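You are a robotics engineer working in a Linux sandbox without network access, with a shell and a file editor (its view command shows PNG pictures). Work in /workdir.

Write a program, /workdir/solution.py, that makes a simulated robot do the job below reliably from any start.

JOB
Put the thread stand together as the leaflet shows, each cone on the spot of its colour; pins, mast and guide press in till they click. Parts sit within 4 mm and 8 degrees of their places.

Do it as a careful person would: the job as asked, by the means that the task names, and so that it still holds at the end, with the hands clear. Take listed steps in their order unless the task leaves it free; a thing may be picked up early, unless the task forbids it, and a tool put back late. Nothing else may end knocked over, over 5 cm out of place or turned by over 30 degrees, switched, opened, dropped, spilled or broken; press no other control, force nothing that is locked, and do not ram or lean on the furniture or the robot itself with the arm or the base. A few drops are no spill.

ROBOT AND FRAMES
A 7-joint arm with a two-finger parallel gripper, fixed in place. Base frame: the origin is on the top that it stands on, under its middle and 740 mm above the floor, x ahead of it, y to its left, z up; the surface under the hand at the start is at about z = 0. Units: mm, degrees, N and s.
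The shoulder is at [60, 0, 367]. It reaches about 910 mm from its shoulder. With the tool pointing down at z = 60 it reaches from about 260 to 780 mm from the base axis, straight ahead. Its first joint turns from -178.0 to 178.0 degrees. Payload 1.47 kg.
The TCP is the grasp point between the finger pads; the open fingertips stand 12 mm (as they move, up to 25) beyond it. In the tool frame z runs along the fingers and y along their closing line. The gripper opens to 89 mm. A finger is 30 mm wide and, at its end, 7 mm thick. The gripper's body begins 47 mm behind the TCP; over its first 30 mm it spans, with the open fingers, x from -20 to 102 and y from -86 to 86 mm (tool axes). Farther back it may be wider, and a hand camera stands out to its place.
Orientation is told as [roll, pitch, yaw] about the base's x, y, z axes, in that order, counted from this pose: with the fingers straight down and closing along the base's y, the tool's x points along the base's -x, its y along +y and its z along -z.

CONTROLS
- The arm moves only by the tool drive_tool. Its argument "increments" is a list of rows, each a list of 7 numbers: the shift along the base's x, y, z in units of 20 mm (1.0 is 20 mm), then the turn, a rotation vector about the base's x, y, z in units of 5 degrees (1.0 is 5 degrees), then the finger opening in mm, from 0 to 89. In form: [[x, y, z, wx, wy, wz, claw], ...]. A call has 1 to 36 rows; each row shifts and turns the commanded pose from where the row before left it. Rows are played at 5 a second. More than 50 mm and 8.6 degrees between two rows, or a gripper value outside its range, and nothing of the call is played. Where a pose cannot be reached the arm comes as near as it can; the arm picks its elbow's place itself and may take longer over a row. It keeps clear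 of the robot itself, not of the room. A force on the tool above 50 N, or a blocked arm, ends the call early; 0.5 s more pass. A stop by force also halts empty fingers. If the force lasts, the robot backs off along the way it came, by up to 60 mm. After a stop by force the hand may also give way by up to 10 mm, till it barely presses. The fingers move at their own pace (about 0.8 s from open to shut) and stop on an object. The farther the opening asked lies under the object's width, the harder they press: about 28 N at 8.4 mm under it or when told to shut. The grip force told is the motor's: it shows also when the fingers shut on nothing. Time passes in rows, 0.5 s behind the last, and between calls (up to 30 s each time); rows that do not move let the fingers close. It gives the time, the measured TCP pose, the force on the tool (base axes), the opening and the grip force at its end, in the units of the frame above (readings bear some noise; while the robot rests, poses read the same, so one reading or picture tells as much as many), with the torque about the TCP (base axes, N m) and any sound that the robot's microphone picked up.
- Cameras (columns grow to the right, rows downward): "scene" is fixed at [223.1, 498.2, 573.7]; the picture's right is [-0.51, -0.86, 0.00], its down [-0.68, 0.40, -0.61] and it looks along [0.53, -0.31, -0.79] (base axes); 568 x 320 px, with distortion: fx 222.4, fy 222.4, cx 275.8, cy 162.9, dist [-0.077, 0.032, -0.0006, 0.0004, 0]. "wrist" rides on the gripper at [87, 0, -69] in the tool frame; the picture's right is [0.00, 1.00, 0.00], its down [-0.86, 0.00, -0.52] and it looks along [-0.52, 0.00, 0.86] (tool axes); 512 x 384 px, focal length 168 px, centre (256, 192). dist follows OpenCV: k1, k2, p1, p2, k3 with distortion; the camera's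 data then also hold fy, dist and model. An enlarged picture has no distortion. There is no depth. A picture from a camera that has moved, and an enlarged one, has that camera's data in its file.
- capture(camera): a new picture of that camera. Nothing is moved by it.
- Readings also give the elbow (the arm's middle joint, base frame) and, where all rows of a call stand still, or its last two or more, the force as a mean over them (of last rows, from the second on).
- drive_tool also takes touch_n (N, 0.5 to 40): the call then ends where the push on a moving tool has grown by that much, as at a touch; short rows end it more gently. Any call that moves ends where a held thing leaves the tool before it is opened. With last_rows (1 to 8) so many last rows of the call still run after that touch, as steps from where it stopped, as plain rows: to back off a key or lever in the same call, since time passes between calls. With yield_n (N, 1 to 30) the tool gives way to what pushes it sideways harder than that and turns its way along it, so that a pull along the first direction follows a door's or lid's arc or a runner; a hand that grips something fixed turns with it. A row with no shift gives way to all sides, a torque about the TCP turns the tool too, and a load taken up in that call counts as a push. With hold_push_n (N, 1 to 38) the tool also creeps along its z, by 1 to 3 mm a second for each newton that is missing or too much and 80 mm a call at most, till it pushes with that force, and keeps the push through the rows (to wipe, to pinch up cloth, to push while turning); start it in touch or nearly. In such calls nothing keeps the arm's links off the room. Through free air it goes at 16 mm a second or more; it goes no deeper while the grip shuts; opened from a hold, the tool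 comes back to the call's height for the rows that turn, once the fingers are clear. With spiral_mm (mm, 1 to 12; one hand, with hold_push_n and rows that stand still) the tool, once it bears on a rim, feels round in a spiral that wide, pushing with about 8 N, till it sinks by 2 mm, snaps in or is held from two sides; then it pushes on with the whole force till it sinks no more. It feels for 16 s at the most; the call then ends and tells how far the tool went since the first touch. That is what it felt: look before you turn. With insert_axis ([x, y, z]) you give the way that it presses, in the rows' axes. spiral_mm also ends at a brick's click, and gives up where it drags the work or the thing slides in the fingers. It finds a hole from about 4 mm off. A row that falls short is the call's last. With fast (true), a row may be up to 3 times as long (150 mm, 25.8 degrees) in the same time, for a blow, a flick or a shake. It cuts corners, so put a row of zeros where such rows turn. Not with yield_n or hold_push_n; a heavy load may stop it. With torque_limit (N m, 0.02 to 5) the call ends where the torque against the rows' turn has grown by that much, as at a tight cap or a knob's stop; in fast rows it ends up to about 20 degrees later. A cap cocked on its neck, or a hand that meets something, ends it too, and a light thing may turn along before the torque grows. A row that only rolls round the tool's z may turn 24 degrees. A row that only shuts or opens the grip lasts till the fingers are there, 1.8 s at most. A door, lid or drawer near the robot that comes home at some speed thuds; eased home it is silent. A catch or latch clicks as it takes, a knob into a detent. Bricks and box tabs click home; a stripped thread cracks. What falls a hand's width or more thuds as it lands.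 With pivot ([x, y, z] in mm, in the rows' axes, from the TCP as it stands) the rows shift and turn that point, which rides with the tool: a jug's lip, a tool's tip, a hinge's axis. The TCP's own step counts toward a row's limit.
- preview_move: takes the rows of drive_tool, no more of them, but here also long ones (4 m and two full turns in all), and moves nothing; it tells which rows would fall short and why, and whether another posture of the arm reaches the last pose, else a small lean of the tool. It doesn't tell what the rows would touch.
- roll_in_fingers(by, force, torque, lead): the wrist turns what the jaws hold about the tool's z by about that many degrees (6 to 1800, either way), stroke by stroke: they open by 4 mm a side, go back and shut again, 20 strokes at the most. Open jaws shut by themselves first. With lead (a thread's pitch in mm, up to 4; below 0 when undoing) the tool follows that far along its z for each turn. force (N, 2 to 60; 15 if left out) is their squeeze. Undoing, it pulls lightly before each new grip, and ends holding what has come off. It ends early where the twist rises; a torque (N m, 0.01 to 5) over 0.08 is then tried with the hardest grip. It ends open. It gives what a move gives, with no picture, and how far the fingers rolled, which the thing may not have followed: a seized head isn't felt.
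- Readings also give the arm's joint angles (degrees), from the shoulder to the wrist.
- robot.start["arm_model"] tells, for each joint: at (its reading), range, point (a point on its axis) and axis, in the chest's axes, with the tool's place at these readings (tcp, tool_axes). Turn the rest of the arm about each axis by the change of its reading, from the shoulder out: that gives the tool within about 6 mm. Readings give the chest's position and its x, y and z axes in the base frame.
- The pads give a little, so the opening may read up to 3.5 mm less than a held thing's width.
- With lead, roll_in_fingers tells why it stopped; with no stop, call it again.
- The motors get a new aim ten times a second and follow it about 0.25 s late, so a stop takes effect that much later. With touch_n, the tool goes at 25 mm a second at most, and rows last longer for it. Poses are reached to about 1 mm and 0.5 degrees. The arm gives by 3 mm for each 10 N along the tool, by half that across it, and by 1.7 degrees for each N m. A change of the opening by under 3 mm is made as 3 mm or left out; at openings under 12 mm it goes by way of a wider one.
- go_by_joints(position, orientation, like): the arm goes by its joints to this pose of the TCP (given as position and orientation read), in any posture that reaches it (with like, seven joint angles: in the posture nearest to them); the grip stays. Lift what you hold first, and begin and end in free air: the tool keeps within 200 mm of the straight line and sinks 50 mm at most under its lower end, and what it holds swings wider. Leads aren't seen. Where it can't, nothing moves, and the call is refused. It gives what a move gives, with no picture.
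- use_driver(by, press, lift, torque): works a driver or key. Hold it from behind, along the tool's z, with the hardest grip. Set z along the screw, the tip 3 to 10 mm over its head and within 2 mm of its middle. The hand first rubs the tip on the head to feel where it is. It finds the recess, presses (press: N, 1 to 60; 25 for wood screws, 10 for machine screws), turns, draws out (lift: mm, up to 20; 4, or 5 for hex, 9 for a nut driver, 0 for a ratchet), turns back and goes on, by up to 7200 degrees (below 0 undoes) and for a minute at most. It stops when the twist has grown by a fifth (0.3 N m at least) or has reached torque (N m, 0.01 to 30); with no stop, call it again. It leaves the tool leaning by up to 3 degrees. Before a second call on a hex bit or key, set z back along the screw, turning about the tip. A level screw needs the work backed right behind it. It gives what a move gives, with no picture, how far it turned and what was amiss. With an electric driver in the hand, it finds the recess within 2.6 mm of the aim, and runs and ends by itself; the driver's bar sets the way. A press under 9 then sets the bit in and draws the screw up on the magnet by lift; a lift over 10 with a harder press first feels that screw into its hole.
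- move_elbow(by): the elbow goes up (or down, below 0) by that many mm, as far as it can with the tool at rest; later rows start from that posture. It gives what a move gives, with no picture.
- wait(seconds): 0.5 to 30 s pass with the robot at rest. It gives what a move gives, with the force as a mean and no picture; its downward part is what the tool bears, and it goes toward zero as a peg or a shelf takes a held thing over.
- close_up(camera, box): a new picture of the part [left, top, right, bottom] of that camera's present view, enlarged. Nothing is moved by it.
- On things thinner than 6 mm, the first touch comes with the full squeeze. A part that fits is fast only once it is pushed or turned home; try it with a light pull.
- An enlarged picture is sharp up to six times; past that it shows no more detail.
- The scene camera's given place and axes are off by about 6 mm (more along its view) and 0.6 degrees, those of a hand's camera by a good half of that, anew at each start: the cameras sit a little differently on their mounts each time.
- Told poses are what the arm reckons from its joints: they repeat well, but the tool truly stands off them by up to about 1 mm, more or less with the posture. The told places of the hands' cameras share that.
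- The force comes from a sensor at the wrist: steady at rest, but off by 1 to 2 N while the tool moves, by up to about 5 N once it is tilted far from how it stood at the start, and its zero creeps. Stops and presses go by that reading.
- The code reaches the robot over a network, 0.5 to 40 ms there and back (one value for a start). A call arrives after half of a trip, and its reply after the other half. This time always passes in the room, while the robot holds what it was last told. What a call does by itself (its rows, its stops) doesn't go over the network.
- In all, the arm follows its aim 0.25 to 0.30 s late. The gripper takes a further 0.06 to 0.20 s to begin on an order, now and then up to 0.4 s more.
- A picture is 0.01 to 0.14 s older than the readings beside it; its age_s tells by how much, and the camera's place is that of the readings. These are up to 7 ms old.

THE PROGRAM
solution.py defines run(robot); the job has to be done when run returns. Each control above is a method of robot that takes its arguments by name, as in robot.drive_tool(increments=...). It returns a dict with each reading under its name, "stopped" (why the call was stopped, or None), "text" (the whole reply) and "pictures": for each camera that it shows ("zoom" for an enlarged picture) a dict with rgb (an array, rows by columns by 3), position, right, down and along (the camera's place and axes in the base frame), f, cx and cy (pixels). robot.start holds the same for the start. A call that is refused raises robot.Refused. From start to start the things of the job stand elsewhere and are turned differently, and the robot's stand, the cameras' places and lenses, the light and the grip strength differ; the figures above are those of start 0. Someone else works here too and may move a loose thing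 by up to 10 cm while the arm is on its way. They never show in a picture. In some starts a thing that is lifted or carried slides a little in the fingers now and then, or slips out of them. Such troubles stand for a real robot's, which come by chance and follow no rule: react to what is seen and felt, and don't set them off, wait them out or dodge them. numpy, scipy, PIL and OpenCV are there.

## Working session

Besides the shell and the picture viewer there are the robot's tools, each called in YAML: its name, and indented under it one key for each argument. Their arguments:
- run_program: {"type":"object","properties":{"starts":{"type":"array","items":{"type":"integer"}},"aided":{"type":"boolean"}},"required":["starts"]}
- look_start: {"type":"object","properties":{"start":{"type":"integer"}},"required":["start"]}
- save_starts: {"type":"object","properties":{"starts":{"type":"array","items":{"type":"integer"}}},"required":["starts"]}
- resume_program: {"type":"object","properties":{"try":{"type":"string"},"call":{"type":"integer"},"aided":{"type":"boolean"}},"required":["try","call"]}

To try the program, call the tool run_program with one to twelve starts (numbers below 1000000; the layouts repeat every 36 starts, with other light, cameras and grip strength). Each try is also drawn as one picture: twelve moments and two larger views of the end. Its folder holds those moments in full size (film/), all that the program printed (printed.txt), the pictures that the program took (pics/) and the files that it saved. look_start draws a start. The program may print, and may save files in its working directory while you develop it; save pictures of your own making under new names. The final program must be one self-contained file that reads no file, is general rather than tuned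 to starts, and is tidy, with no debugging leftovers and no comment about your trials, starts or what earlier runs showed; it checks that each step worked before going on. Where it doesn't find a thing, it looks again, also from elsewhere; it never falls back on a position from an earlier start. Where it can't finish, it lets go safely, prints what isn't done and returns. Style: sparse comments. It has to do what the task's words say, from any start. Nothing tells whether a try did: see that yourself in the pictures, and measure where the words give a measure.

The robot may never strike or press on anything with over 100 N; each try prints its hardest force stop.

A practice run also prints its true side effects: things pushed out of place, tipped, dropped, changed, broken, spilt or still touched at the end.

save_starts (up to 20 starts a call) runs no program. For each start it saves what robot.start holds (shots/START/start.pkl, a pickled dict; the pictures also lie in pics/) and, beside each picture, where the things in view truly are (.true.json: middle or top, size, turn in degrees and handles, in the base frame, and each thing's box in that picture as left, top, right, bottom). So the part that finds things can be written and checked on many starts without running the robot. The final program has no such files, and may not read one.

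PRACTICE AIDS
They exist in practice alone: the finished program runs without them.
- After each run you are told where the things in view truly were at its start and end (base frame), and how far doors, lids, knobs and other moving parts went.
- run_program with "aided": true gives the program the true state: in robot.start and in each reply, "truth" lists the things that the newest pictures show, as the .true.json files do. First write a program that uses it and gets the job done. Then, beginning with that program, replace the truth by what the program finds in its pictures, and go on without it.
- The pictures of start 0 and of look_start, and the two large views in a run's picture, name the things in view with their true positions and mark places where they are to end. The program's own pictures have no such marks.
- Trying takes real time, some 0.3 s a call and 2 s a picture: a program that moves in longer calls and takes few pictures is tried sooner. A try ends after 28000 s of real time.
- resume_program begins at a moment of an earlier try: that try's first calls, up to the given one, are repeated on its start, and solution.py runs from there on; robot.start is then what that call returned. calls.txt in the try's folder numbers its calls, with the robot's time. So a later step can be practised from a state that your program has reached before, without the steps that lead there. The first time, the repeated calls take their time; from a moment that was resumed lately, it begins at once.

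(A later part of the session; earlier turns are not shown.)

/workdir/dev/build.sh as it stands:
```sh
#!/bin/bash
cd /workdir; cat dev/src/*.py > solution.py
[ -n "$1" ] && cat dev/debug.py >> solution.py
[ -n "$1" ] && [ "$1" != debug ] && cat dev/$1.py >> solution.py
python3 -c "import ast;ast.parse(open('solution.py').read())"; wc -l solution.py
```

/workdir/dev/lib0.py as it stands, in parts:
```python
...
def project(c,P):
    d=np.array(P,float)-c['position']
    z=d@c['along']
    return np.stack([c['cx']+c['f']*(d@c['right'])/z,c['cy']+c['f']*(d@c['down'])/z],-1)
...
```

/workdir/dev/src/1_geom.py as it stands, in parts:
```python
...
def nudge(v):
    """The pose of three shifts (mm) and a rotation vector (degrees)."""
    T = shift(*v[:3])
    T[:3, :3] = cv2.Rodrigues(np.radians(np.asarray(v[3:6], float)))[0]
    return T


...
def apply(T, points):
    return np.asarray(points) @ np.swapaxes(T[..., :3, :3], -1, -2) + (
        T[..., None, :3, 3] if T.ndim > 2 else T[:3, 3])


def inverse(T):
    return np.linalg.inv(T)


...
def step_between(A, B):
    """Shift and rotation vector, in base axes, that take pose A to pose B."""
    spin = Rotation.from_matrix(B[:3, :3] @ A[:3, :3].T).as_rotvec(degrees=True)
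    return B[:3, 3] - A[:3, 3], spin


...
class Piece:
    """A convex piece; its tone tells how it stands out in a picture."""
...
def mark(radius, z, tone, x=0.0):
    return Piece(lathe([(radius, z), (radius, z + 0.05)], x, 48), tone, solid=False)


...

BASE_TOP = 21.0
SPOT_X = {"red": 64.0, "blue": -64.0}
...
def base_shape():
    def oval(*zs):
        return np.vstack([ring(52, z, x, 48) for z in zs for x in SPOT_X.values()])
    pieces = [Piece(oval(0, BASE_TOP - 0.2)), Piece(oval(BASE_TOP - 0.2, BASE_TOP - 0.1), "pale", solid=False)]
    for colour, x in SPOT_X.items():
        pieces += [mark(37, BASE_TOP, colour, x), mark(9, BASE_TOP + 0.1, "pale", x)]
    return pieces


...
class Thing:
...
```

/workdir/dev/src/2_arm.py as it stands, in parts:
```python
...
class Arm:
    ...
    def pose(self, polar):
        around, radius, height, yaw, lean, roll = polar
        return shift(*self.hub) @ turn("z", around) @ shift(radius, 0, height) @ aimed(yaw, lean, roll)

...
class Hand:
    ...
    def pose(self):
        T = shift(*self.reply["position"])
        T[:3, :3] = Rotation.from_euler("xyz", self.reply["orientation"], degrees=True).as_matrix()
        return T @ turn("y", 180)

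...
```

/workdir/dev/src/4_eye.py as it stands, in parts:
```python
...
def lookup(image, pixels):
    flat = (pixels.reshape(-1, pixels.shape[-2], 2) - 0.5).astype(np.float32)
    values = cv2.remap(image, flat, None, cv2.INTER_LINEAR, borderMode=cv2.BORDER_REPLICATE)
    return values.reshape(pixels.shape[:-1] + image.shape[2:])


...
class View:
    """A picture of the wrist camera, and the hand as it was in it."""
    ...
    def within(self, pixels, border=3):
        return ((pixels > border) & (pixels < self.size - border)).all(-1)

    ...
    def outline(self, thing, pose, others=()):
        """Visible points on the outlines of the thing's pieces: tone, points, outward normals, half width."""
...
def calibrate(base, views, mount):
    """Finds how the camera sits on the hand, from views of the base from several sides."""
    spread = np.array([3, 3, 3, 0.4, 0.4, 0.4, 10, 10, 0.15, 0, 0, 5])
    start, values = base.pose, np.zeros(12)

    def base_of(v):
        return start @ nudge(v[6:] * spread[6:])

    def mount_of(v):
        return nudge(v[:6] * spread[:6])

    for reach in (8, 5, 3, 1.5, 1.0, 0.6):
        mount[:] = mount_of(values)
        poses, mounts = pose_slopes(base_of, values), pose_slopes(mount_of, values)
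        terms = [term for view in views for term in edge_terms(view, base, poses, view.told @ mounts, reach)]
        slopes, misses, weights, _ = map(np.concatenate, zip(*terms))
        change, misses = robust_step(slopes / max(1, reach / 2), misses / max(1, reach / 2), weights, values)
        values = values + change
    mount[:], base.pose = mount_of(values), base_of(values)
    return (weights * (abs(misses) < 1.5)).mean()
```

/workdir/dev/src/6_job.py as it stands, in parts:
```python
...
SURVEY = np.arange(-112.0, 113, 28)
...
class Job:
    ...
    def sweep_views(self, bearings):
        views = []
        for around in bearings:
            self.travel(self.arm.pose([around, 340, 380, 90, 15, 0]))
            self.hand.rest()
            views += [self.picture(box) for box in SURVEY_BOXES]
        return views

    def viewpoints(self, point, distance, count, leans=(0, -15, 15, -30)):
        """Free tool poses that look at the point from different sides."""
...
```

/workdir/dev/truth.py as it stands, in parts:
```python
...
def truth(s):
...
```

```bash
cd /workdir; cat dev/src/6_job.py dev/aided.py dev/debug.py
```

```text
# ---------------------------------------------------------------- the job

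NAMES = {"pin": "spool pin", "mast": "mast", "holder": "cone holder", "red": "red cone",
         "blue": "blue cone", "guide": "thread guide", "base": "base"}
SEAT_Z = {"pin": BASE_TOP - PEG, "mast": BASE_TOP - PEG, "holder": BASE_TOP, "red": 25.0, "blue": 25.0, "guide": 200.0}
CLICKING = ("pin", "mast", "guide")
SURVEY = np.arange(-112.0, 113, 28)
SURVEY_BOXES = ((110, 0, 322, 159), (110, 90, 322, 249), (300, 0, 512, 159), (300, 90, 512, 249))


class Job:
    def __init__(self, robot):
        self.robot = robot
        self.arm, self.hand = Arm(robot.start), Hand(robot)
        self.mount = np.eye(4)
        self.things = [Thing("stand", np.eye(4))] + [
            Thing(kind) for kind in ("leaflet", "wall", "board", "base", "pin", "pin", "mast",
                                     "holder", "holder", "red", "blue", "guide")]
        self.base = self.all("base")[0]
        self.planner = Planner(self.arm, self.things)

    def all(self, kind):
        return [t for t in self.things if t.kind == kind]

    # -------- moving

    def travel(self, goal):
        hand = self.hand
        opening = hand.opening if hand.held is None else hand.width
        legs = self.planner.route(hand.pose, goal, opening, hand.held, hand.hold)
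        if legs is None:
            raise Setback("no free way")
        if not hand.possible(np.concatenate(legs)):
            raise Setback("the arm cannot go that way")
        for leg in legs:
            if hand.held is None and leg is legs[-1]:
                self.tidy_posture()
            hand.follow(leg)

    def tidy_posture(self):
        """Brings the elbow back up when it has wandered, if there is room for that."""
        hand = self.hand
        joints, spare = self.arm.solve(hand.pose[None])
        now = np.array(hand.reply["joint angles"])
        elbow = self.arm.chain(np.array([now, joints[0]]))[0][:, 3]
        astray = np.linalg.norm(elbow[0] - elbow[1]) > 50 or abs(now[2]) > 45
        if astray and spare[0] > 3 and self.planner.room(hand.pose[None], hand.opening, self.planner.others())[0] > 45:
            hand.change_posture(hand.pose, joints[0])

    def push(self, depth, limit, stride=1.5):
        """Pushes down by small steps, giving way sideways, till the depth, the force or a click. Then eases off."""
        hand = self.hand
        hand.rest()
        zero, top, anchor = hand.force, hand.pose[2, 3], hand.pose[:2, 3]
        spent, force = np.zeros(3), np.zeros(3)
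        hand.clicked = False
        for _ in range(int((depth + 1.2 * limit) / stride) + 4):
            here = hand.pose[:3, 3]
            if force[2] < 5:
                anchor, spent = here[:2], np.zeros(3)
            side = np.clip(0.08 * force[:2] * (np.hypot(*force[:2]) > 1) + 0.7 * (anchor - here[:2]), -1.5, 1.5)
            move = np.r_[side, -min(stride, max(0.6, (limit - force[2]) / 4))]
            through = hand.step(move)
            spent += move
            force = hand.force - zero
            if not through:
                return force[2]
            if hand.clicked or force[2] >= limit or top - hand.pose[2, 3] > depth:
                break
        if force[2] > 3:
            hand.step(-spent + (0, 0, 1))
        return force[2]

    # -------- looking

    def picture(self, box):
        reply = self.robot.close_up(camera="wrist", box=[int(v) for v in box])
        return View(reply["pictures"]["zoom"], self.hand.pose, self.hand.width, self.mount)

    def look(self, points, margin):
        """An enlarged picture that holds the points with a margin (mm) around them."""
        self.hand.rest()
        camera = self.robot.start["pictures"]["wrist"]
        size = np.array(camera["rgb"].shape[1::-1])
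        p = apply(inverse(self.hand.pose @ CAMERA @ self.mount), np.atleast_2d(points))
        depth = np.maximum(p[:, 2:], 20)
        at = (camera["cx"], camera["cy"]) + camera["f"] * p[:, :2] / depth
        low = np.clip((at - camera["f"] * margin / depth).min(0), 0, size)
        high = np.clip((at + camera["f"] * margin / depth).max(0), 0, size)
        span = np.clip(4 * np.ceil(((high - low) * (1, 4 / 3)).max() / 4), 88, size[0]) * np.array([1, 0.75])
        corner = np.clip((low + high - span) // 2, 0, size - span)
        return self.picture([*corner, *(corner + span)])

    def look_at(self, thing, margin):
        corners = np.vstack([piece.corners for piece in thing.pieces])
        return self.look(apply(thing.pose, corners), margin)

    def sweep_views(self, bearings):
        views = []
        for around in bearings:
            self.travel(self.arm.pose([around, 340, 380, 90, 15, 0]))
            self.hand.rest()
            views += [self.picture(box) for box in SURVEY_BOXES]
        return views

    def viewpoints(self, point, distance, count, leans=(0, -15, 15, -30)):
        """Free tool poses that look at the point from different sides."""
        angles = np.array([(yaw, lean) for yaw in range(0, 360, 15) for lean in leans])
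        poses = np.array([shift(*point) @ aimed(*a) @ shift(z=-distance) for a in angles])
        things = self.planner.others()
        costs = self.planner.price(poses, self.hand.opening, things) + abs(angles[:, 1]) / 30
        costs += 0.2 * np.maximum(0, 35 - self.planner.room(poses, self.hand.opening, things))
        chosen = []
        while len(chosen) < count and np.isfinite(costs.min()):
            best = costs.argmin()
            chosen.append(poses[best])
            costs += 10 * np.maximum(0, 1 - abs(wrap(angles[:, 0] - angles[best, 0])) / (330 / max(count, 3)))
        return sorted(chosen, key=lambda pose: -self.arm.polar(pose)[3])

    def begin(self):
        hand, arm = self.hand, self.arm
        here = arm.polar(hand.pose)
        hand.follow(line(hand.pose, shift(z=max(0, 400 - here[2])) @ hand.pose))
        here = arm.polar(hand.pose)
        inward = here.copy()
        inward[1] = np.clip(here[1], 330, 380)
        hand.follow(arm.sweep(here, inward))
        goal = arm.pose([here[0], 340, 410, 90, 0, 0])
        if not hand.change_posture(goal, arm.solve(goal[None])[0][0]):
            raise Setback("the arm cannot take up its working posture")
        self.find_all(self.sweep_views(SURVEY))
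        self.calibrate()

    def calibrate(self):
        views = []
        for pose in self.viewpoints(self.base.middle, 130, 4):
            self.travel(pose)
            views.append(self.look_at(self.base, 15))
        self.fit_mount(views)

    def fit_mount(self, views):
        if calibrate(self.base, views, self.mount) < 0.5:
            raise Lost(self.base)

    def sight(self, thing, spread, frame=None, margin=12):
        """Looks at the thing from here and brings its pose up to date; False if it is not seen there."""
        view = self.look_at(thing, margin)
        pose, seen = match(thing, [view], spread, frame, self.planner.others(thing))
        if seen > 0.5:
            thing.pose = pose
        return seen > 0.5

    def sight_base(self):
        if not self.sight(self.base, (4, 4, 0, 0, 0, 2)):
            raise Lost(self.base)
        for thing in self.things:
            if thing.seat is not None:
                thing.pose = self.base.pose @ thing.seat

    def sight_held(self):
        hand, part = self.hand, self.hand.held
        contact = hand.pose @ shift(z=GRIP[part.kind][1]) @ turn("y", self.arm.polar(hand.pose)[4])
        if not self.sight(part, (1.5, 0.2, 6, 0.15, 1.5, 0.3 if part.kind not in ROUND else 0), contact):
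            raise Setback("the held part is not seen")
        hand.hold = inverse(hand.pose) @ part.pose

    # -------- handling

    def holding_pose(self, seat):
        """The tool pose near the present one that brings the held part to the seat."""
        hand = self.hand
        spin = bearing((inverse(seat) @ hand.pose @ hand.hold)[:3, 0])
        if hand.held.kind not in ROUND:
            spin = 180 * round(spin / 180)
        return seat @ turn("z", spin) @ inverse(hand.hold)

    def plan(self, part, seat, stroke):
        hand, planner = self.hand, self.planner
        for _, pick, put, hold in planner.transfers(part, seat, stroke)[:20]:
            way = planner.route(hand.pose, pick @ shift(z=-STANDOFF), GRIP[part.kind][2])
            back = way and planner.route(shift(z=30) @ pick, shift(z=stroke + 40) @ put, LOOSE[part.kind], part, hold)
            if back and hand.possible(np.concatenate([*way, line(way[-1][-1], pick), *back, line(back[-1][-1], put)])):
                return inverse(part.pose) @ pick, put, hold
        raise Setback("no way to take it")

    def take(self, part, seat, stroke):
        """Takes the part up, and returns the tool pose that is planned for putting it on the seat."""
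        hand = self.hand
        hand.grip(GRIP[part.kind][2])
        for _ in range(4):
            come, put, hold = self.plan(part, seat, stroke)
            planned = part.pose
            self.travel(part.pose @ come @ shift(z=-STANDOFF))
            self.sight_loose(part, 6)
            if apart(planned, part.pose) < 7 and np.linalg.norm(step_between(planned, part.pose)[1]) < 6:
                break
        for back in (STANDOFF / 2, 0):
            goal = part.pose @ come @ shift(z=-back)
            if not hand.feel(goal, 5, 5):
                hand.step(-20 * goal[:3, 2])
                raise Lost(part)
            if back:
                self.sight_loose(part, 2)
        hand.settle(part.pose @ come)
        hand.grip(0)
        low, high = WIDTH[part.kind]
        if not low < hand.width < high:
            hand.grip(GRIP[part.kind][2])
            hand.feel(hand.pose @ shift(z=-STANDOFF), 8, 5)
            raise Lost(part)
        hand.held, hand.hold, part.seat = part, hold, None
        hand.feel(shift(z=30) @ hand.pose, 20, 5)
        return put

    def sight_loose(self, part, error):
        turning = 0 if part.kind in ROUND else error
        if not self.sight(part, (error, error, 0, 0, 0, turning), margin=2.5 * error + 5):
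            raise Lost(part)

    def put(self, put, offset):
        """Carries the held part over its seat and lowers it there."""
        hand, part = self.hand, self.hand.held
        stroke = STROKE[part.kind]
        self.travel(shift(z=stroke + 40) @ put)
        for gap in (8, 5):
            self.sight_base()
            self.sight_held()
            goal = self.holding_pose(self.base.pose @ offset)
            if not hand.feel(shift(z=stroke + gap) @ goal):
                raise Setback("something is in the way")
        for across in ((0, 0), (2, 0), (-2, 0), (0, 2), (0, -2), (4, 0), (-4, 0)):
            aim = turn("z", bearing(goal[:3, 0]))[:3, :2] @ across
            hand.settle(shift(*aim[:2], stroke + 4) @ goal, hand.hold[:3, 3])
            if self.lower(part, offset[2, 3]):
                return
            hand.feel(shift(z=stroke + 4) @ goal, 10)
            self.sight_held()
            goal = self.holding_pose(self.base.pose @ offset)
        raise Setback("it does not go on")

    def lower(self, part, height):
        hand = self.hand
        for _ in range(5):
            left = part.pose[2, 3] - height
            if left > 20 and hand.feel(shift(z=4 - left) @ hand.pose, 3, 3):
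                continue
            before = part.pose[2, 3]
            force = self.push(min(left + 6, 14), 12 if part.kind in CLICKING else 6)
            if force > 5 or hand.clicked:
                left = part.pose[2, 3] - height
                if left < 6 or before - part.pose[2, 3] < 2:
                    return left < 6
        return False

    def release(self):
        hand, part = self.hand, self.hand.held
        hand.held = None
        hand.grip(max(LOOSE[part.kind], hand.width + 12))
        hand.feel(hand.pose @ shift(z=-STANDOFF), 6, 5)

    def press(self, part):
        """Presses on the part's top with the shut fingertips till it clicks."""
        hand = self.hand
        top = apply(part.pose, (0, 0, HEIGHT[part.kind]))
        angles = np.array([(yaw, lean) for yaw in range(0, 360, 10) for lean in (0, -6, 6, -12)])
        poses = np.array([shift(*top) @ aimed(*a) @ shift(z=-fingertip(0)) for a in angles])
        costs = self.planner.price(poses, 0, self.planner.others(part), shift(z=40) @ poses) + abs(angles[:, 1]) / 2
        costs += [np.linalg.norm(step_between(hand.pose, pose)[1]) / 150 for pose in poses]
        goal = inverse(part.pose) @ poses[costs.argmin()]
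        self.travel(shift(z=40) @ part.pose @ goal)
        self.sight_base()
        hand.grip(0)
        hand.feel(shift(z=8) @ part.pose @ goal)
        hand.settle(shift(z=8) @ part.pose @ goal, (0, 0, 25))
        self.push(12, 48)
        clicked = hand.clicked
        hand.feel(shift(z=40) @ part.pose @ goal, 10)
        return clicked

    def install(self, part, x):
        offset = shift(x, 0, SEAT_Z[part.kind])
        put = self.take(part, self.base.pose @ offset, STROKE[part.kind])
        self.put(put, offset)
        clicked = self.hand.clicked
        part.seat = offset
        part.pose = self.base.pose @ offset
        self.release()
        if part.kind in CLICKING and not clicked and not self.press(part):
            print("no click")
        self.sight_base()

    def run(self):
        self.begin()
        mast = self.all("mast")[0]
        pins = sorted(self.all("pin"), key=lambda pin: -apart(pin.pose, mast.pose))
        steps = [*zip(pins, SPOT_X.values()), (mast, 0), *zip(self.all("holder"), SPOT_X.values()),
                 *[(self.all(colour)[0], x) for colour, x in SPOT_X.items()], (self.all("guide")[0], 0)]
        for part, x in steps:
            for _ in range(3):
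                try:
                    self.install(part, x)
                    break
                except Setback as trouble:
                    self.recover(part, trouble)
        self.hand.follow(line(self.hand.pose, shift(z=60) @ self.hand.pose))


def run(robot):
    Job(robot).run()
def _pose(t):
    k = _KIND[t['name']]; c = t['centre']; T = shift(c[0], c[1], t['foot_top_z'][0]) @ turn('z', t['yaw'])
    return T @ shift(0, -96.5, 0) if k == 'leaflet' else T
def _find_all(self, views):
    seen = {}
    for L in [self.robot.start['truth']] + [r['truth'] for r in _REC]:
        for t in L: seen[(t['name'], tuple(t['centre']))] = t
    for kind in set(_KIND.values()):
        for th, t in zip(self.all(kind), [t for t in seen.values() if _KIND.get(t['name']) == kind][::-1]): th.pose = _pose(t)
    self.all('wall')[0].pose = self.all('leaflet')[0].pose
    log('missing', [t.kind for t in self.things if t.pose is None])
    self.base.pose = self.base.pose @ turn('z', 0 if match(self.base, views, (3, 3, 0, 0, 0, 2))[1] > .6 else 180)
Job.find_all = _find_all
def _recover(self, part, trouble):
    log('RECOVER', part.kind, type(trouble).__name__, [getattr(x, 'kind', x) for x in trouble.args])
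    print('trouble', part.kind, type(trouble).__name__, [getattr(x, 'kind', x) for x in trouble.args])
    if self.hand.held: raise RuntimeError('held')
    self.hand.grip(60)
    b = self.arm.polar(self.hand.pose)[0]
    self.sweep_views(np.clip(b + np.array([-28, 0, 28]), -112, 112))
    seen = {}
    for r in _REC[-12:]:
        for t in r['truth']: seen[(t['name'], tuple(t['centre']))] = t
    for th in self.things:
        c = [t for t in seen.values() if _KIND.get(t['name']) == th.kind and not any(o is not th and o.kind == th.kind and o.pose is not None and np.linalg.norm(o.middle - t['centre']) < 9 for o in self.things)]
        if c and th.seat is None and th.kind in HEIGHT:
            t = min(c, key=lambda t: np.linalg.norm(th.middle - t['centre']))
            if th is part: print('  now', t['centre'], t['tilt'])
            if t['tilt'] > 12: raise RuntimeError('lying')
            th.pose = _pose(t)
Job.recover = _recover


# ======== development aids (not part of the final program)
import pickle as _pk, traceback as _tb
_F = open('log.txt', 'w')
_REC = []
_KIND = {'thread stand base': 'base', 'cone holder': 'holder', 'red thread cone': 'red', 'blue thread cone': 'blue', 'spool pin': 'pin', 'stand mast': 'mast', 'thread guide': 'guide', 'leaflet': 'leaflet', 'parts board': 'board'}
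def log(*a): print(*a, file=_F, flush=True)
def _r(v, n=1): return np.round(np.asarray(v, float), n).tolist()
class _Spy:
    def __init__(s, robot): s._r = robot; s.start = robot.start; s.Refused = robot.Refused; s.truth = robot.start.get('truth', []); s.n = 0; s.last = None
    def __getattr__(s, name):
        def call(**k):
            s.n += 1
            r = getattr(s._r, name)(**k)
            if 'truth' in r: s.truth = r['truth']
            if name == 'close_up': s.last = r['pictures']['zoom']
            x = [l for l in r['text'].split('\n') if l.startswith(('heard', 'out of', 'would fall', 'stopped'))]
            if 'position' in r and name != 'wait':
                log('   #%d' % s.n, name[:5], len(k.get('increments', [])), r['position'], 'F', r['ft_force'], 'w', r['width'], r['grasp_force'], ' '.join(l[:70] for l in x))
            elif x: log('   #%d' % s.n, name[:5], ' '.join(l[:170] for l in x))
            return r
        return call
def _true(job, thing):
    c = [t for t in job.robot.truth if _KIND.get(t['name']) == thing.kind]
    return min(c, key=lambda t: np.linalg.norm(np.array(t['centre']) - thing.middle)) if c and thing.pose is not None else None
_pic0 = Job.picture
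def _picture(self, box):
    v = _pic0(self, box)
    p = dict(self.robot.last); p['rgb'] = cv2.imencode('.png', p['rgb'])[1]
    v.index = len(_REC)
    _REC.append(dict(n=self.robot.n, pic=p, tool=v.tool, opening=v.opening, mount=self.mount.copy(), truth=self.robot.truth, things=[(t.kind, None if t.pose is None else t.pose.copy()) for t in self.things], calls=[]))
    return v
Job.picture = _picture
_match0 = match
def match(thing, views, spread, frame=None, others=(), rough=True):
    pose, seen = _match0(thing, views, spread, frame, others, rough)
    if len(views) <= 3 and hasattr(views[-1], 'index') and views[-1].index == len(_REC) - 1 and _JOB:
        _REC[-1]['calls'].append(dict(kind=thing.kind, start=thing.pose.copy(), spread=spread, frame=frame, pose=pose, seen=seen, others=[(t.kind, t.pose.copy()) for t in others]))
        got = Thing(thing.kind, pose); t = _true(_JOB[0], got); mv, sp = step_between(thing.pose, pose)
        log(' fit', 'v%d' % views[-1].index, thing.kind, 'seen %.2f' % seen, 'at', _r(got.middle), 'moved', _r(mv), _r(sp), *(('err', _r(got.middle - t['centre']), 'tilt', t['tilt'], 'dyaw', _r((bearing(pose[:3, 0]) - t['yaw'] + 90) % 180 - 90) if thing.kind not in ROUND else '') if t else ()))
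    return pose, seen
_JOB = []
def _trace(name):
    f = getattr(Job, name)
    def g(self, *a, **k):
        log('>', name, *[x.kind if isinstance(x, Thing) else x for x in a if not isinstance(x, (np.ndarray, list))], 'call', self.robot.n)
        try: r = f(self, *a, **k)
        except Setback as e:
            log('! ', name, type(e).__name__, *[x.kind if isinstance(x, Thing) else x for x in e.args]); raise
        if name in ('push', 'lower', 'press'): log('<', name, r)
        return r
    setattr(Job, name, g)
for _n in ('install', 'take', 'put', 'push', 'lower', 'press', 'release', 'calibrate', 'search', 'recover', 'stage', 'check'):
    if hasattr(Job, _n): _trace(_n)
def run(robot):
    job = Job(_Spy(robot)); _JOB.append(job)
    try: job.run()
    except Exception: log(_tb.format_exc()); print(_tb.format_exc()[-600:])
    log('mount', _r(job.mount[:3, 3], 2), _r(Rotation.from_matrix(job.mount[:3, :3]).as_rotvec(degrees=True), 2))
    _pk.dump(_REC, open('rec.pkl', 'wb'))
```

```bash
cd /workdir; cat dev/lib0.py dev/lib1.py dev/tile.py dev/truth.py dev/tworld.py dev/rect.py; ls runs/008_start3 | head; head -c 1500 runs/008_start3/log.txt; tail -8 runs/008_start3/log.txt | cut -c1-200
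cat > dev/off.py <<'E'
import os,sys,glob,pickle,numpy as np,cv2
for f in sorted(glob.glob('/workdir/dev/src/*.py')): exec(compile(open(f).read(),f,'exec'))
KIND = {'thread stand base': 'base', 'cone holder': 'holder', 'red thread cone': 'red', 'blue thread cone': 'blue', 'spool pin': 'pin', 'stand mast': 'mast', 'thread guide': 'guide', 'leaflet': 'leaflet', 'parts board': 'board'}
def load(run):
    d=glob.glob('/workdir/runs/%s*'%run)[0]
    return pickle.load(open(d+'/rec.pkl','rb'))
def view_of(r,mount=None):
    p=dict(r['pic']); p['rgb']=cv2.imdecode(p['rgb'],1)
    v=View(p,r['tool'],r['opening'],r['mount'].copy() if mount is None else mount); v.raw=p['rgb']; return v
def draw(v,things,others=(),s=2):
    im=cv2.resize(v.raw[...,::-1].copy(),None,fx=s,fy=s,interpolation=cv2.INTER_CUBIC)
    for t in things:
        for tone,p,n,h in v.outline(t,t.pose,[o for o in others if o is not t]):
            for a in v.project(apply(t.pose,p))*s: cv2.circle(im,(int((a[0]-.5)*16),int((a[1]-.5)*16)),20,(0,255,0),-1,cv2.LINE_AA,4)
    return im
def tiles(ims,n,out,w=None):
    h=max(i.shape[0] for i in ims); W=max(i.shape[1] for i in ims)
    ims=[cv2.copyMakeBorder(i,0,h-i.shape[0],0,W-i.shape[1],0) for i in ims]
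    while len(ims)%n: ims.append(np.zeros_like(ims[0]))
    m=np.vstack([np.hstack(ims[i:i+n]) for i in range(0,len(ims),n)])
    if w: m=cv2.resize(m,None,fx=w/m.shape[1],fy=w/m.shape[1],interpolation=cv2.INTER_AREA)
    cv2.imwrite(out,m)
def R(v,n=1): return np.round(np.asarray(v,float),n).tolist()
E
cat > dev/t1.py <<'E'
exec(open('/workdir/dev/off.py').read())
rec=load('008')
print(len(rec), rec[-1]['pic'].keys())
vs=[view_of(r) for r in rec[-4:]]
print([ (v.size,v.f) for v in vs])
b=Thing('base',dict(rec[-1]['things'])['base'])
print([t for t in rec[-1]['truth'] if 'base' in t['name']])
tiles([draw(v,[b]) for v in vs],2,'dev/a.png',1600)
E
python3 dev/t1.py
```

```text
import numpy as np, pickle
from scipy.spatial.transform import Rotation as Rot
R0=np.diag([-1.,1,-1])
def rot(o): return Rot.from_euler('xyz',o,degrees=True).as_matrix()@R0
def ori(R): return Rot.from_matrix(R@R0).as_euler('xyz',degrees=True)
class A:
    def __init__(s,robot):
        s.r=robot; s.st=robot.start; s.w=89; s.n=0
    @property
    def p(s): return np.array(s.st['position'],float)
    @property
    def R(s): return rot(s.st['orientation'])
    def rows(s,p,R,w=None,step=45,p0=None,Ra=None):
        if w is None: w=s.w
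        d=np.array(p)-(s.p if p0 is None else p0); rv=Rot.from_matrix(R@(s.R if Ra is None else Ra).T).as_rotvec(degrees=True)
        n=int(max(1,np.ceil(np.linalg.norm(d)/step),np.ceil(np.linalg.norm(rv)/8)))
        return [list(d/n/20)+list(rv/n/5)+[w]]*n
    def go(s,p,R=None,w=None,step=45,**k):
        if R is None: R=s.R
        if w is not None: s.w=w
        rows=s.rows(p,R,w,step)
        for i in range(0,len(rows),36):
            s.st=s.r.drive_tool(increments=rows[i:i+36],**k)
        if s.st['stopped'] or np.linalg.norm(s.p-p)>3: print('go',np.round(p,1),'->',s.st['position'],s.st['orientation'],s.st['ft_force'],s.st['width'],s.st['stopped'])
        return s.st
def project(c,P):
    d=np.array(P,float)-c['position']
    z=d@c['along']
    return np.stack([c['cx']+c['f']*(d@c['right'])/z,c['cy']+c['f']*(d@c['down'])/z],-1)
def things(st):
    T={}
    for t in st['truth']: T.setdefault(t['name'],[]).append(t)
    return T
LOG=[]
def zoom(a,P,h,cam='wrist',tag=''):
    robot=a.r
    if cam=='wrist':
        R=a.R; c=dict(position=a.p+R@[87,0,-69],right=R@[0,1,0],down=R@[-.856,0,-.517],along=R@[-.517,0,.856],f=167.6,cx=256,cy=192); W,H=512,384
    else: c=robot.start['pictures']['scene']; W,H=568,320
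    k=H/W
    u,v=project(c,P); u=np.clip(u,h,W-h); v=np.clip(v,h*k,H-h*k)
    z=robot.close_up(camera=cam,box=[int(u-h),int(v-h*k),int(u+h),int(v+h*k)])
    LOG.append(dict(tag=tag,P=np.array(P),pic=z['pictures']['zoom'],st={k:v for k,v in a.st.items() if k!='pictures'}))
    pickle.dump(LOG,open('log.pkl','wb'))
import sys,cv2,numpy as np,os
out=sys.argv[1]; n=int(sys.argv[2]); fs=sys.argv[3:]
T=[]
for f in fs:
    im=cv2.imread(f); im=cv2.resize(im,(512,384)) if im.shape[:2]!=(384,512) else im
    cv2.putText(im,os.path.basename(f)[:-4],(5,15),0,.5,(0,255,255),1); T.append(im)
while len(T)%n: T.append(T[0]*0)
cv2.imwrite(out,np.vstack([np.hstack(T[i:i+n]) for i in range(0,len(T),n)]))
import json,glob,pickle,numpy as np
def truth(s):
    th={}
    for c in ('scene','wrist'):
        for t in json.load(open(f'/workdir/shots/{s}/pics/000_{c}.true.json'))['things']:
            th.setdefault((t['name'],tuple(t['centre'])),t)
    T={}
    for t in th.values(): T.setdefault(t['name'],[]).append(t)
    return T
# dev helper: things from truth lists
def from_truth(t,red_dir=None):
    k={'thread stand base':'base','cone holder':'holder','red thread cone':'red','blue thread cone':'blue','spool pin':'pin','stand mast':'mast','thread guide':'guide','leaflet':'leaflet','parts board':'board'}[t['name']]
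    c=t['centre']; T=shift(c[0],c[1],t['foot_top_z'][0])@turn('z',t['yaw'])
    if k=='leaflet': T=T@shift(0,-96.5,0)
    return Thing(k,T)
import numpy as np,cv2,pickle,sys
sys.path.insert(0,'/workdir/dev')
from lib0 import *
def rect(pic,O,U,V,ur,vr,s,grid=10,lab=20,gain=1,gamma=1):
    u=np.arange(ur[0],ur[1],1/s); v=np.arange(vr[0],vr[1],1/s)
    P=np.array(O,float)+u[None,:,None]*np.array(U)+v[:,None,None]*np.array(V)
    m=project(pic,P).astype(np.float32)-.5
    im=cv2.remap(pic['rgb'][:,:,::-1].copy(),m[...,0],m[...,1],cv2.INTER_CUBIC)
    im=np.clip((im/255.)**gamma*255*gain,0,255).astype(np.uint8)
    o=im.copy()
    for g in range(int(np.ceil(ur[0]/grid))*grid,int(ur[1]),grid):
        x=int(round((g-ur[0])*s)); cv2.line(o,(x,0),(x,im.shape[0]),(0,255,0) if g%lab else (0,255,255),1)
    for g in range(int(np.ceil(vr[0]/grid))*grid,int(vr[1]),grid):
        x=int(round((g-vr[0])*s)); cv2.line(o,(0,x),(im.shape[1],x),(0,255,0) if g%lab else (0,255,255),1)
    im=cv2.addWeighted(im,.75,o,.25,0)
    for g in range(int(np.ceil(ur[0]/lab))*lab,int(ur[1]),lab): cv2.putText(im,str(g),(int((g-ur[0])*s)-10,10),0,.35,(0,255,255),1)
    for g in range(int(np.ceil(vr[0]/lab))*lab,int(vr[1]),lab): cv2.putText(im,str(g),(0,int((g-vr[0])*s)+4),0,.35,(0,255,255),1)
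    return im
def tile(T,n):
    h=max(t.shape[0] for t in T); w=max(t.shape[1] for t in T)
    T=[cv2.copyMakeBorder(t,0,h-t.shape[0],0,w-t.shape[1],0) for t in T]
    while len(T)%n: T.append(T[0]*0)
    return np.vstack([np.hstack(T[i:i+n]) for i in range(0,len(T),n)])
calls.txt
film
film.png
log.txt
pics
printed.txt
rec.pkl
solution.py
   #1 drive 4 [452.8, 96.7, 399.8] F [0.1, 0.1, 0.0] w 88.7 0.0 
   #2 drive 1 [429.0, 90.1, 400.2] F [0.2, -0.3, 0.1] w 88.7 0.0 
   #3 go_by 0 [390.2, 81.2, 409.0] F [0.0, 0.0, -0.1] w 88.7 0.1 
   #5 drive 22 [-67.7, -314.8, 410.0] F [-0.1, 0.1, -0.1] w 88.7 0.0 
   #6 go_by 0 [-67.3, -314.6, 409.8] F [0.1, 0.1, 0.2] w 88.7 0.0 
   #7 drive 1 [-67.9, -315.4, 380.8] F [0.0, -0.1, 0.0] w 88.7 0.0 
   #14 drive 5 [96.1, -338.6, 379.7] F [-0.1, 0.2, -0.1] w 88.7 0.1 
   #21 drive 5 [250.1, -281.8, 380.0] F [0.2, 0.0, -0.2] w 88.7 0.2 
   #28 go_by 0 [249.3, -282.2, 380.4] F [0.1, 0.1, 0.0] w 88.7 0.1 
   #29 drive 5 [360.5, -159.5, 379.6] F [0.0, 0.0, -0.1] w 88.7 0.1 
   #36 drive 5 [400.2, 0.9, 380.1] F [0.2, 0.4, 0.1] w 88.7 0.0 
   #43 go_by 0 [400.7, 0.4, 380.2] F [0.0, 0.2, 0.0] w 88.7 0.1 
   #44 drive 5 [359.3, 159.6, 379.8] F [0.1, 0.2, 0.0] w 88.7 0.0 
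   #51 drive 5 [250.1, 282.5, 380.0] F [-0.1, 0.3, -0.2] w 88.7 0.0 
   #58 go_by 0 [250.5, 282.3, 379.6] F [0.0, 0.2, 0.0] w 88.7 0.2 
   #59 drive 5 [94.7, 337.5, 380.4] F [0.0, 0.0, -0.1] w 88.7 0.1 
   #66 drive 5 [-67.0, 314.6, 379.9] F [-0.1, 0.3, -0.3] w 88.7 0.1 
missing []
> calibrate call 71
   #73 drive 23 [357.4, -142.4, 379.9] F [0.1, 0.3, -0.1] w 88.7 0.1 
   #74 go_by 0 [357.4, -142.4, 379.6] F [-0.1, 0.3, -0.1] w 88.7 0.1 
   #75 drive 7 [357.3, -142.1, 151.1] F [-0.3, 0.2, 0.2] w 88.7 0.0 
   #79 drive 11 [357.4, -142.2, 150.2] F [0.0, 0.2, 0.1] w 88.7 0.2 
   #83 drive 13 [357.6, -142.0, 151.5] F [-0.  File "solution.py", line 948, in calibrate
    self.fit_mount(views)
    ~~~~~~~~~~~~~~^^^^^^^
  File "solution.py", line 952, in fit_mount
    raise Lost(self.base)
<run_path>.Lost: <<run_path>.Thing object at 0x7f58b96e4640>

mount [-0.79, -0.01, 3.14] [-0.39, -0.22, -0.11]
40 dict_keys(['position', 'right', 'down', 'along', 'f', 'cx', 'cy', 'age_s', 'rgb'])
[(array([512, 384]), 412.6), (array([512, 384]), 315.5), (array([512, 384]), 420.7), (array([512, 384]), 320.2)]
[{'name': 'thread stand base', 'centre': [358.0, -142.0, 11.0], 'size': [232.0, 104.0, 21.0], 'yaw': 42.0, 'tilt': 0, 'foot_top_z': [0.0, 21.0]}]
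```

View /workdir/dev/a.png

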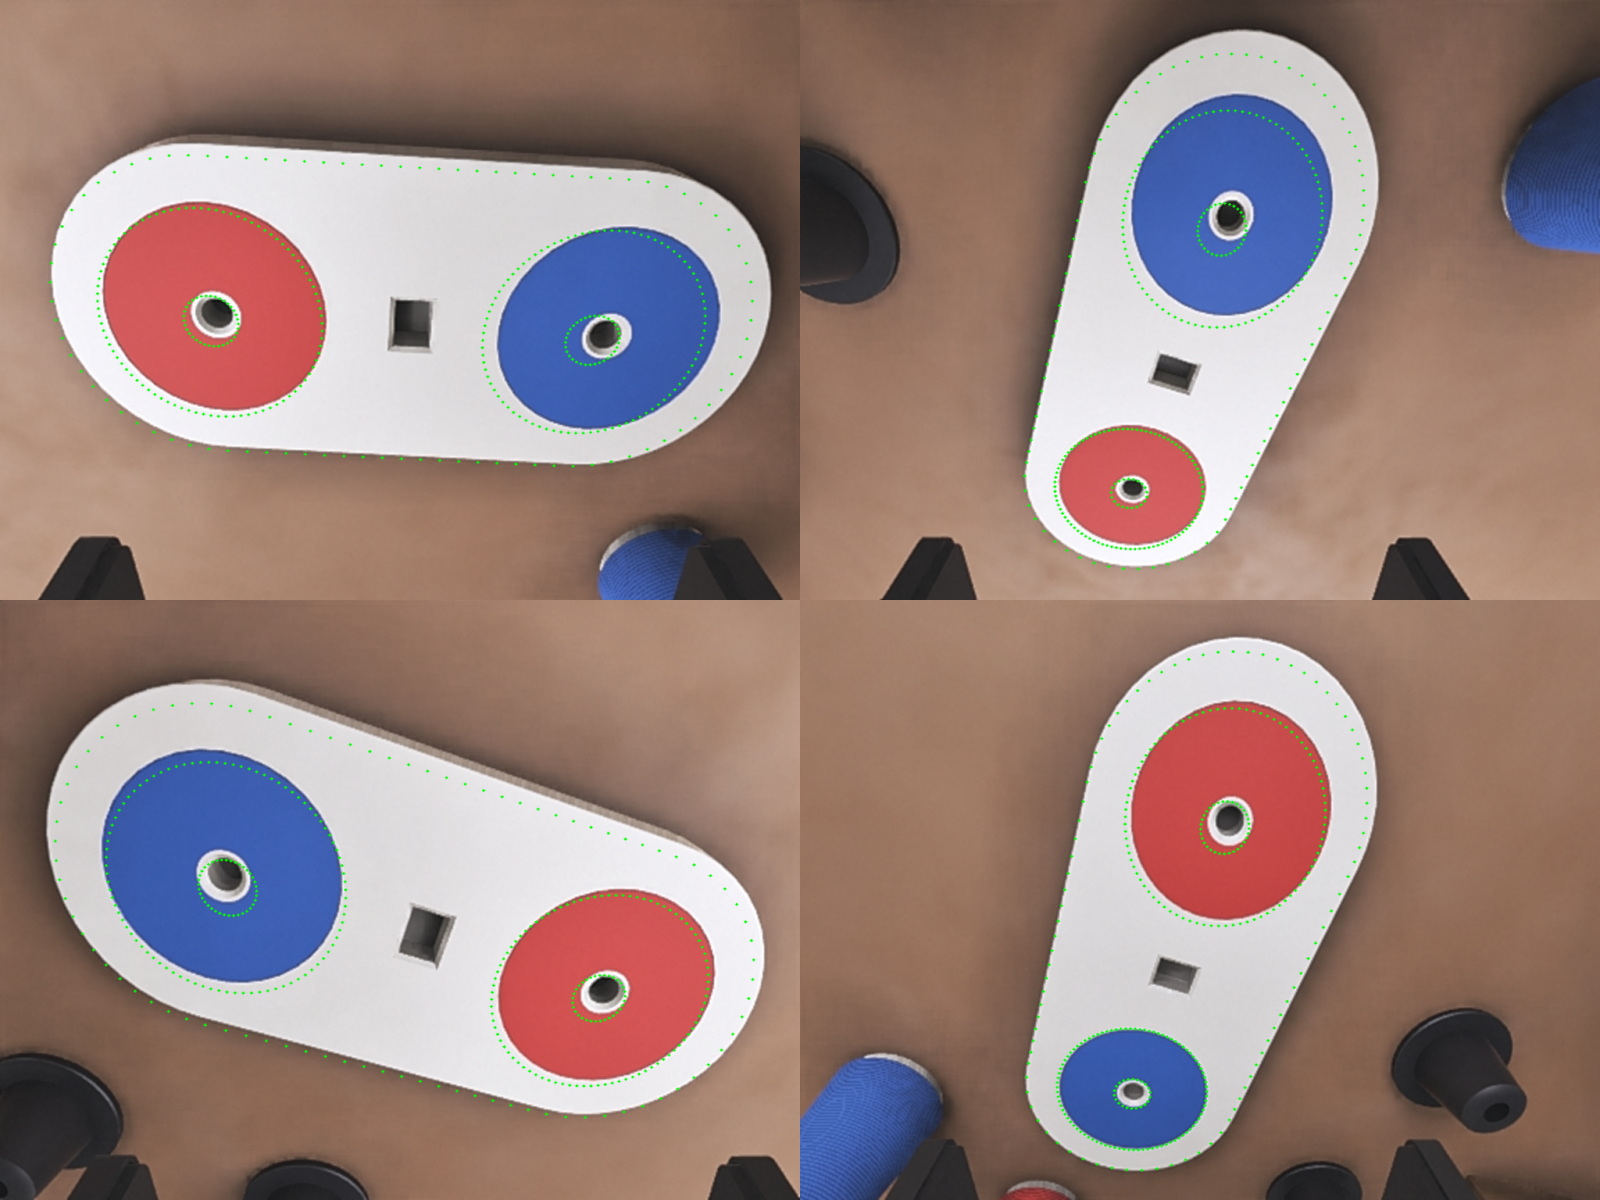

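```bash
cd /workdir; cat > dev/t2.py <<'E'
exec(open('/workdir/dev/off.py').read())
from scipy.optimize import least_squares
rec=load('008')
vs=[view_of(r) for r in rec[-4:]]
b=Thing('base',dict(rec[-1]['things'])['base'])
def contours(v):
    out=[]
    for tone,thr in (('red',.35),('blue',.5)):
        m=(v.tone(tone)>thr).astype(np.uint8)
        cs,h=cv2.findContours(m,cv2.RETR_CCOMP,cv2.CHAIN_APPROX_NONE)
        c0=v.project(apply(b.pose,(SPOT_X[tone],0,21)))
        for c,hh in zip(cs,h[0]):
            c=c[:,0].astype(float)+.5
            if len(c)>40 and np.linalg.norm(c.mean(0)-c0)<25: out.append((tone,'out' if hh[3]<0 else 'in',c))
    m=(v.tone('pale')>4.9).astype(np.uint8)
    cs,h=cv2.findContours(m,cv2.RETR_EXTERNAL,cv2.CHAIN_APPROX_NONE)
    c=max(cs,key=len)[:,0].astype(float)+.5
    out.append(('pale','out',c))
    res=[]
    for tone,k,c in out:
        t=ndimage.gaussian_filter1d(c,3,axis=0,mode='wrap',order=1); n=t[:,::-1]*(1,-1); n/=np.linalg.norm(n,axis=1)[:,None]
        st=np.arange(-3,3.01,.25); at=c[:,None]+st[:,None]*n[:,None]
        sl=np.linalg.norm(lookup(v.rgb,at+.5*n[:,None])-lookup(v.rgb,at-.5*n[:,None]),axis=-1)
        w=np.maximum(sl-.6*sl.max(1,keepdims=True),0)
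        res.append((tone,k,c+n*((w*st).sum(1)/w.sum(1))[:,None]))
    return res
C=[contours(v) for v in vs]
print([[(a,k,len(c)) for a,k,c in x] for x in C][0])
def res(x,split=False):
    M=nudge(x[:6]); B=b.pose@nudge([x[6],x[7],x[8],0,0,x[9]]); out=[]
    sx,sr,rr,L,W,rc,dz,fs=x[10:18]
    for v,cs in zip(vs,C):
        cam=inverse(B)@v.told@M
        for tone,k,c in cs:
            d=np.c_[(c-v.centre)/(v.f*(1+fs/100)),np.ones(len(c))]@cam[:3,:3].T
            z=21+(dz if tone=='pale' else 0)
            p=cam[:3,3]+d*((z-cam[2,3])/d[:,2])[:,None]
            if tone=='pale':
                q=abs(p[:,:2])-(L-rc,W-rc); r=np.linalg.norm(np.maximum(q,0),axis=1)+np.minimum(q.max(1),0)-rc
            else: r=np.hypot(p[:,0]-np.sign(SPOT_X[tone])*sx,p[:,1])-(sr if k=='out' else rr)
            out.append(r)
    if split: return out
    return np.r_[np.concatenate(out),x[8]*PZ,fs*PF]
for PZ,PF in ((100,100),(0,100),(100,0),(0,0)):
    s=least_squares(res,np.r_[np.zeros(10),64,37,9,116,52,50,0,0],loss='soft_l1',f_scale=.2)
    print(R(s.x[:6],2),R(s.x[6:10],2),R(s.x[10:],2),np.std(s.fun).round(3))
print([R([r.mean(),r.std()],2) for r in res(s.x,True)])
E
python3 dev/t2.py
```

```text
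[('red', 'out', 385), ('red', 'in', 91), ('blue', 'out', 376), ('blue', 'in', 92), ('pale', 'out', 1070)]
[-14.52, 2.36, -0.86, -0.27, 4.42, -7.52] [-1.42, -0.0, 0.0, 8.5] [66.17, 37.03, 8.35, 119.79, 53.7, 53.72, -0.63, 0.0] 0.152
[-9.62, 17.64, 5.95, -0.27, 3.55, -6.1] [-1.19, 0.04, 42.26, 6.84] [53.02, 29.67, 6.69, 95.99, 43.03, 43.05, -0.51, 0.0] 0.128
[-14.87, 2.43, -1.56, -0.29, 4.52, -7.69] [-1.42, -0.01, 0.0, 8.7] [66.32, 37.11, 8.37, 120.07, 53.83, 53.84, -0.64, 0.11] 0.152
[-10.38, 18.36, 4.79, -0.3, 3.87, -6.64] [-1.19, 0.02, 43.82, 7.46] [52.83, 29.57, 6.66, 95.66, 42.89, 42.89, -0.53, 0.31] 0.127
[[0.01, 0.05], [0.0, 0.08], [0.0, 0.06], [-0.02, 0.06], [-0.05, 0.07], [-0.08, 0.11], [-0.2, 0.4], [-0.03, 0.07], [0.01, 0.05], [-0.08, 0.06], [0.04, 0.06], [-0.01, 0.1], [0.03, 0.07], [0.01, 0.07], [0.07, 0.21], [0.01, 0.06], [0.04, 0.03], [-0.06, 0.07], [-0.07, 0.25], [0.1, 0.07]]
```

```bash
cd /workdir; cat >> dev/t2.py <<'E'
print()
def res2(y,zfree):
    x=np.r_[y[:10],64,y[10],y[11],116,52,52,y[12],0]
    return np.r_[np.concatenate(res(x,True)),y[:3]/3*.3,y[3:6]/.4*.3,y[8]*zfree]
for zf in (100,0):
    s=least_squares(res2,np.r_[np.zeros(10),36,8,0],loss='soft_l1',f_scale=.2,args=(zf,))
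    print(R(s.x[:6],2),R(s.x[6:10],2),R(s.x[10:],2),np.std(s.fun).round(3))
E
python3 dev/t2.py | tail -2; python3 - <<'E'
import pickle,numpy as np
for s in range(0,6):
    st=pickle.load(open(f'/workdir/shots/{s}/start.pkl','rb')); p=st['pictures']['wrist']; print(s,p['f'],p['cx'],p['cy'],[k for k in p if k not in('rgb',)])
E
```

```text
[-12.63, 1.16, 6.03, -0.26, 3.91, -6.68] [-1.36, 0.03, 0.0, 7.51] [35.83, 8.08, -0.71] 0.167
[-11.38, 9.96, -8.85, -0.25, 3.46, -5.97] [-1.41, 0.06, 17.26, 6.68] [35.83, 8.08, -0.72] 0.159
0 167.6 256.0 192.0 ['position', 'right', 'down', 'along', 'f', 'cx', 'cy', 'age_s']
1 167.6 256.0 192.0 ['position', 'right', 'down', 'along', 'f', 'cx', 'cy', 'age_s']
2 167.6 256.0 192.0 ['position', 'right', 'down', 'along', 'f', 'cx', 'cy', 'age_s']
3 167.6 256.0 192.0 ['position', 'right', 'down', 'along', 'f', 'cx', 'cy', 'age_s']
4 167.6 256.0 192.0 ['position', 'right', 'down', 'along', 'f', 'cx', 'cy', 'age_s']
5 167.6 256.0 192.0 ['position', 'right', 'down', 'along', 'f', 'cx', 'cy', 'age_s']
```

```bash
cd /workdir; python3 - <<'E'
import re
p='dev/src/1_geom.py'; s=open(p).read()
s=s.replace("BASE_TOP = 21.0","BASE_TOP = 21.2")
s=s.replace('''[Piece(oval(0, BASE_TOP - 0.2)), Piece(oval(BASE_TOP - 0.2, BASE_TOP - 0.1), "pale", solid=False)]''','''[Piece(oval(0, BASE_TOP - 0.8)), Piece(oval(BASE_TOP - 0.8, BASE_TOP - 0.7), "pale", solid=False)]''')
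s=s.replace('''mark(37, BASE_TOP, colour, x), mark(9, BASE_TOP + 0.1, "pale", x)''','''mark(35.9, BASE_TOP, colour, x), mark(8.1, BASE_TOP - 0.05, "pale", x)''')
open(p,'w').write(s)
E
cat > dev/t1.py <<'E'
exec(open('/workdir/dev/off.py').read())
rec=load('008')
for sel in (rec[-4:],rec,rec[:-4]+rec[-4::2],rec[:-4]+rec[-3::2],rec[:-4]):
    M=np.eye(4)
    vs=[view_of(r,M) for r in sel]
    b=Thing('base',dict(rec[-1]['things'])['base']); b0=b.pose.copy()
    vs=[v for v in vs if v.within(v.project(b.middle),-20)]
    sh=calibrate(b,vs,M)
    print(len(vs),round(sh,2),R(M[:3,3],2),R(Rotation.from_matrix(M[:3,:3]).as_rotvec(degrees=True),2),[R(x,2) for x in step_between(b0,b.pose)])
E
python3 dev/t1.py; python3 - <<'E'
import sys; sys.path.insert(0,'/workdir/dev')
from truth import *
print({tuple(t['foot_top_z']) for s in range(36) for t in truth(s).get('thread stand base',[])})
E
```

```text
4 1.0 [-1.3, 0.41, 5.39] [-0.27, -0.12, -0.07] [[1.19, 0.68, 0.01], [0.0, 0.0, -0.22]]
12 0.99 [-1.18, 0.12, 5.17] [-0.36, -0.15, -0.05] [[1.14, 0.72, 0.04], [0.0, 0.0, -0.24]]
10 0.99 [-1.07, 0.12, 5.0] [-0.37, -0.16, -0.05] [[1.17, 0.74, 0.04], [0.0, 0.0, -0.22]]
10 1.0 [-1.13, 0.17, 4.98] [-0.38, -0.17, -0.06] [[1.0, 0.8, 0.04], [0.0, 0.0, -0.23]]
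8 1.0 [-1.98, 0.23, 5.36] [-0.33, -0.11, -0.12] [[0.62, 1.47, 0.01], [0.0, 0.0, -0.13]]
{(0.0, 21.0)}
```

```bash
cd /workdir; python3 - <<'E'
p='dev/src/4_eye.py'; s=open(p).read()
s=s.replace("np.array([3, 3, 3, 0.4,","np.array([3, 3, 5, 0.4,")
open(p,'w').write(s)
p='dev/src/6_job.py'; s=open(p).read()
s=s.replace('''        self.find_all(self.sweep_views(SURVEY))
        self.calibrate()

    def calibrate(self):
        views = []
        for pose in self.viewpoints(self.base.middle, 130, 4):''','''        views = self.sweep_views(SURVEY)
        self.find_all(views)
        self.calibrate(views)

    def calibrate(self, views):
        views = [view for view in views if view.within(view.project(self.base.middle), -20)]
        for pose in self.viewpoints(self.base.middle, 130, 3):''')
open(p,'w').write(s)
E
dev/build.sh aided
```

```text
1211 solution.py
```

run_program:
  starts: [3]
  aided: true

```text
start 3: the program ran to its end; ended at 629 s after 684 calls; force stops 0; side effects: none; picture: runs/009_start3/film.png
truly, at the start (base frame, mm): thread stand base middle [358.0, -142.0, 11.0], turned 42.0 degrees; cone holder middle [362.0, 35.0, 23.0], turned -54.0 degrees; red thread cone middle [514.0, -40.0, 50.0], turned 38.0 degrees; cone holder middle [263.0, -24.0, 23.0], turned 165.0 degrees; blue thread cone middle [526.0, -151.0, 50.0], turned -143.0 degrees; spool pin middle [203.0, 198.0, 57.0], turned -47.0 degrees; spool pin middle [244.0, 154.0, 57.0], turned -47.0 degrees; stand mast middle [286.0, 111.0, 111.0], turned -47.0 degrees; thread guide middle [668.0, -125.0, 11.0], turned 158.0 degrees; leaflet middle [519.0, 209.0, 133.0], turned -42.0 degrees; parts board middle [244.0, 154.0, 11.0], turned -47.0 degrees
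truly, at the end (base frame, mm): thread stand base middle [358.0, -142.0, 11.0], turned 42.0 degrees; cone holder middle [407.0, -99.0, 44.0], turned -73.0 degrees; red thread cone middle [311.0, -183.0, 76.0], turned -43.0 degrees; cone holder middle [311.0, -185.0, 44.0], turned 64.0 degrees; blue thread cone middle [406.0, -98.0, 76.0], turned -136.0 degrees; spool pin middle [203.0, 198.0, 57.0], turned -47.0 degrees; spool pin middle [407.0, -99.0, 56.0], turned -149.0 degrees; stand mast middle [358.0, -142.0, 110.0], turned -138.0 degrees; thread guide middle [358.0, -142.0, 206.0], turned -138.0 degrees
trouble pin Lost ['pin']
  now [203.0, 198.0, 57.0] 0
trouble pin Lost ['pin']
  now [203.0, 198.0, 57.0] 0
trouble pin Lost ['pin']
  now [203.0, 198.0, 57.0] 0
```

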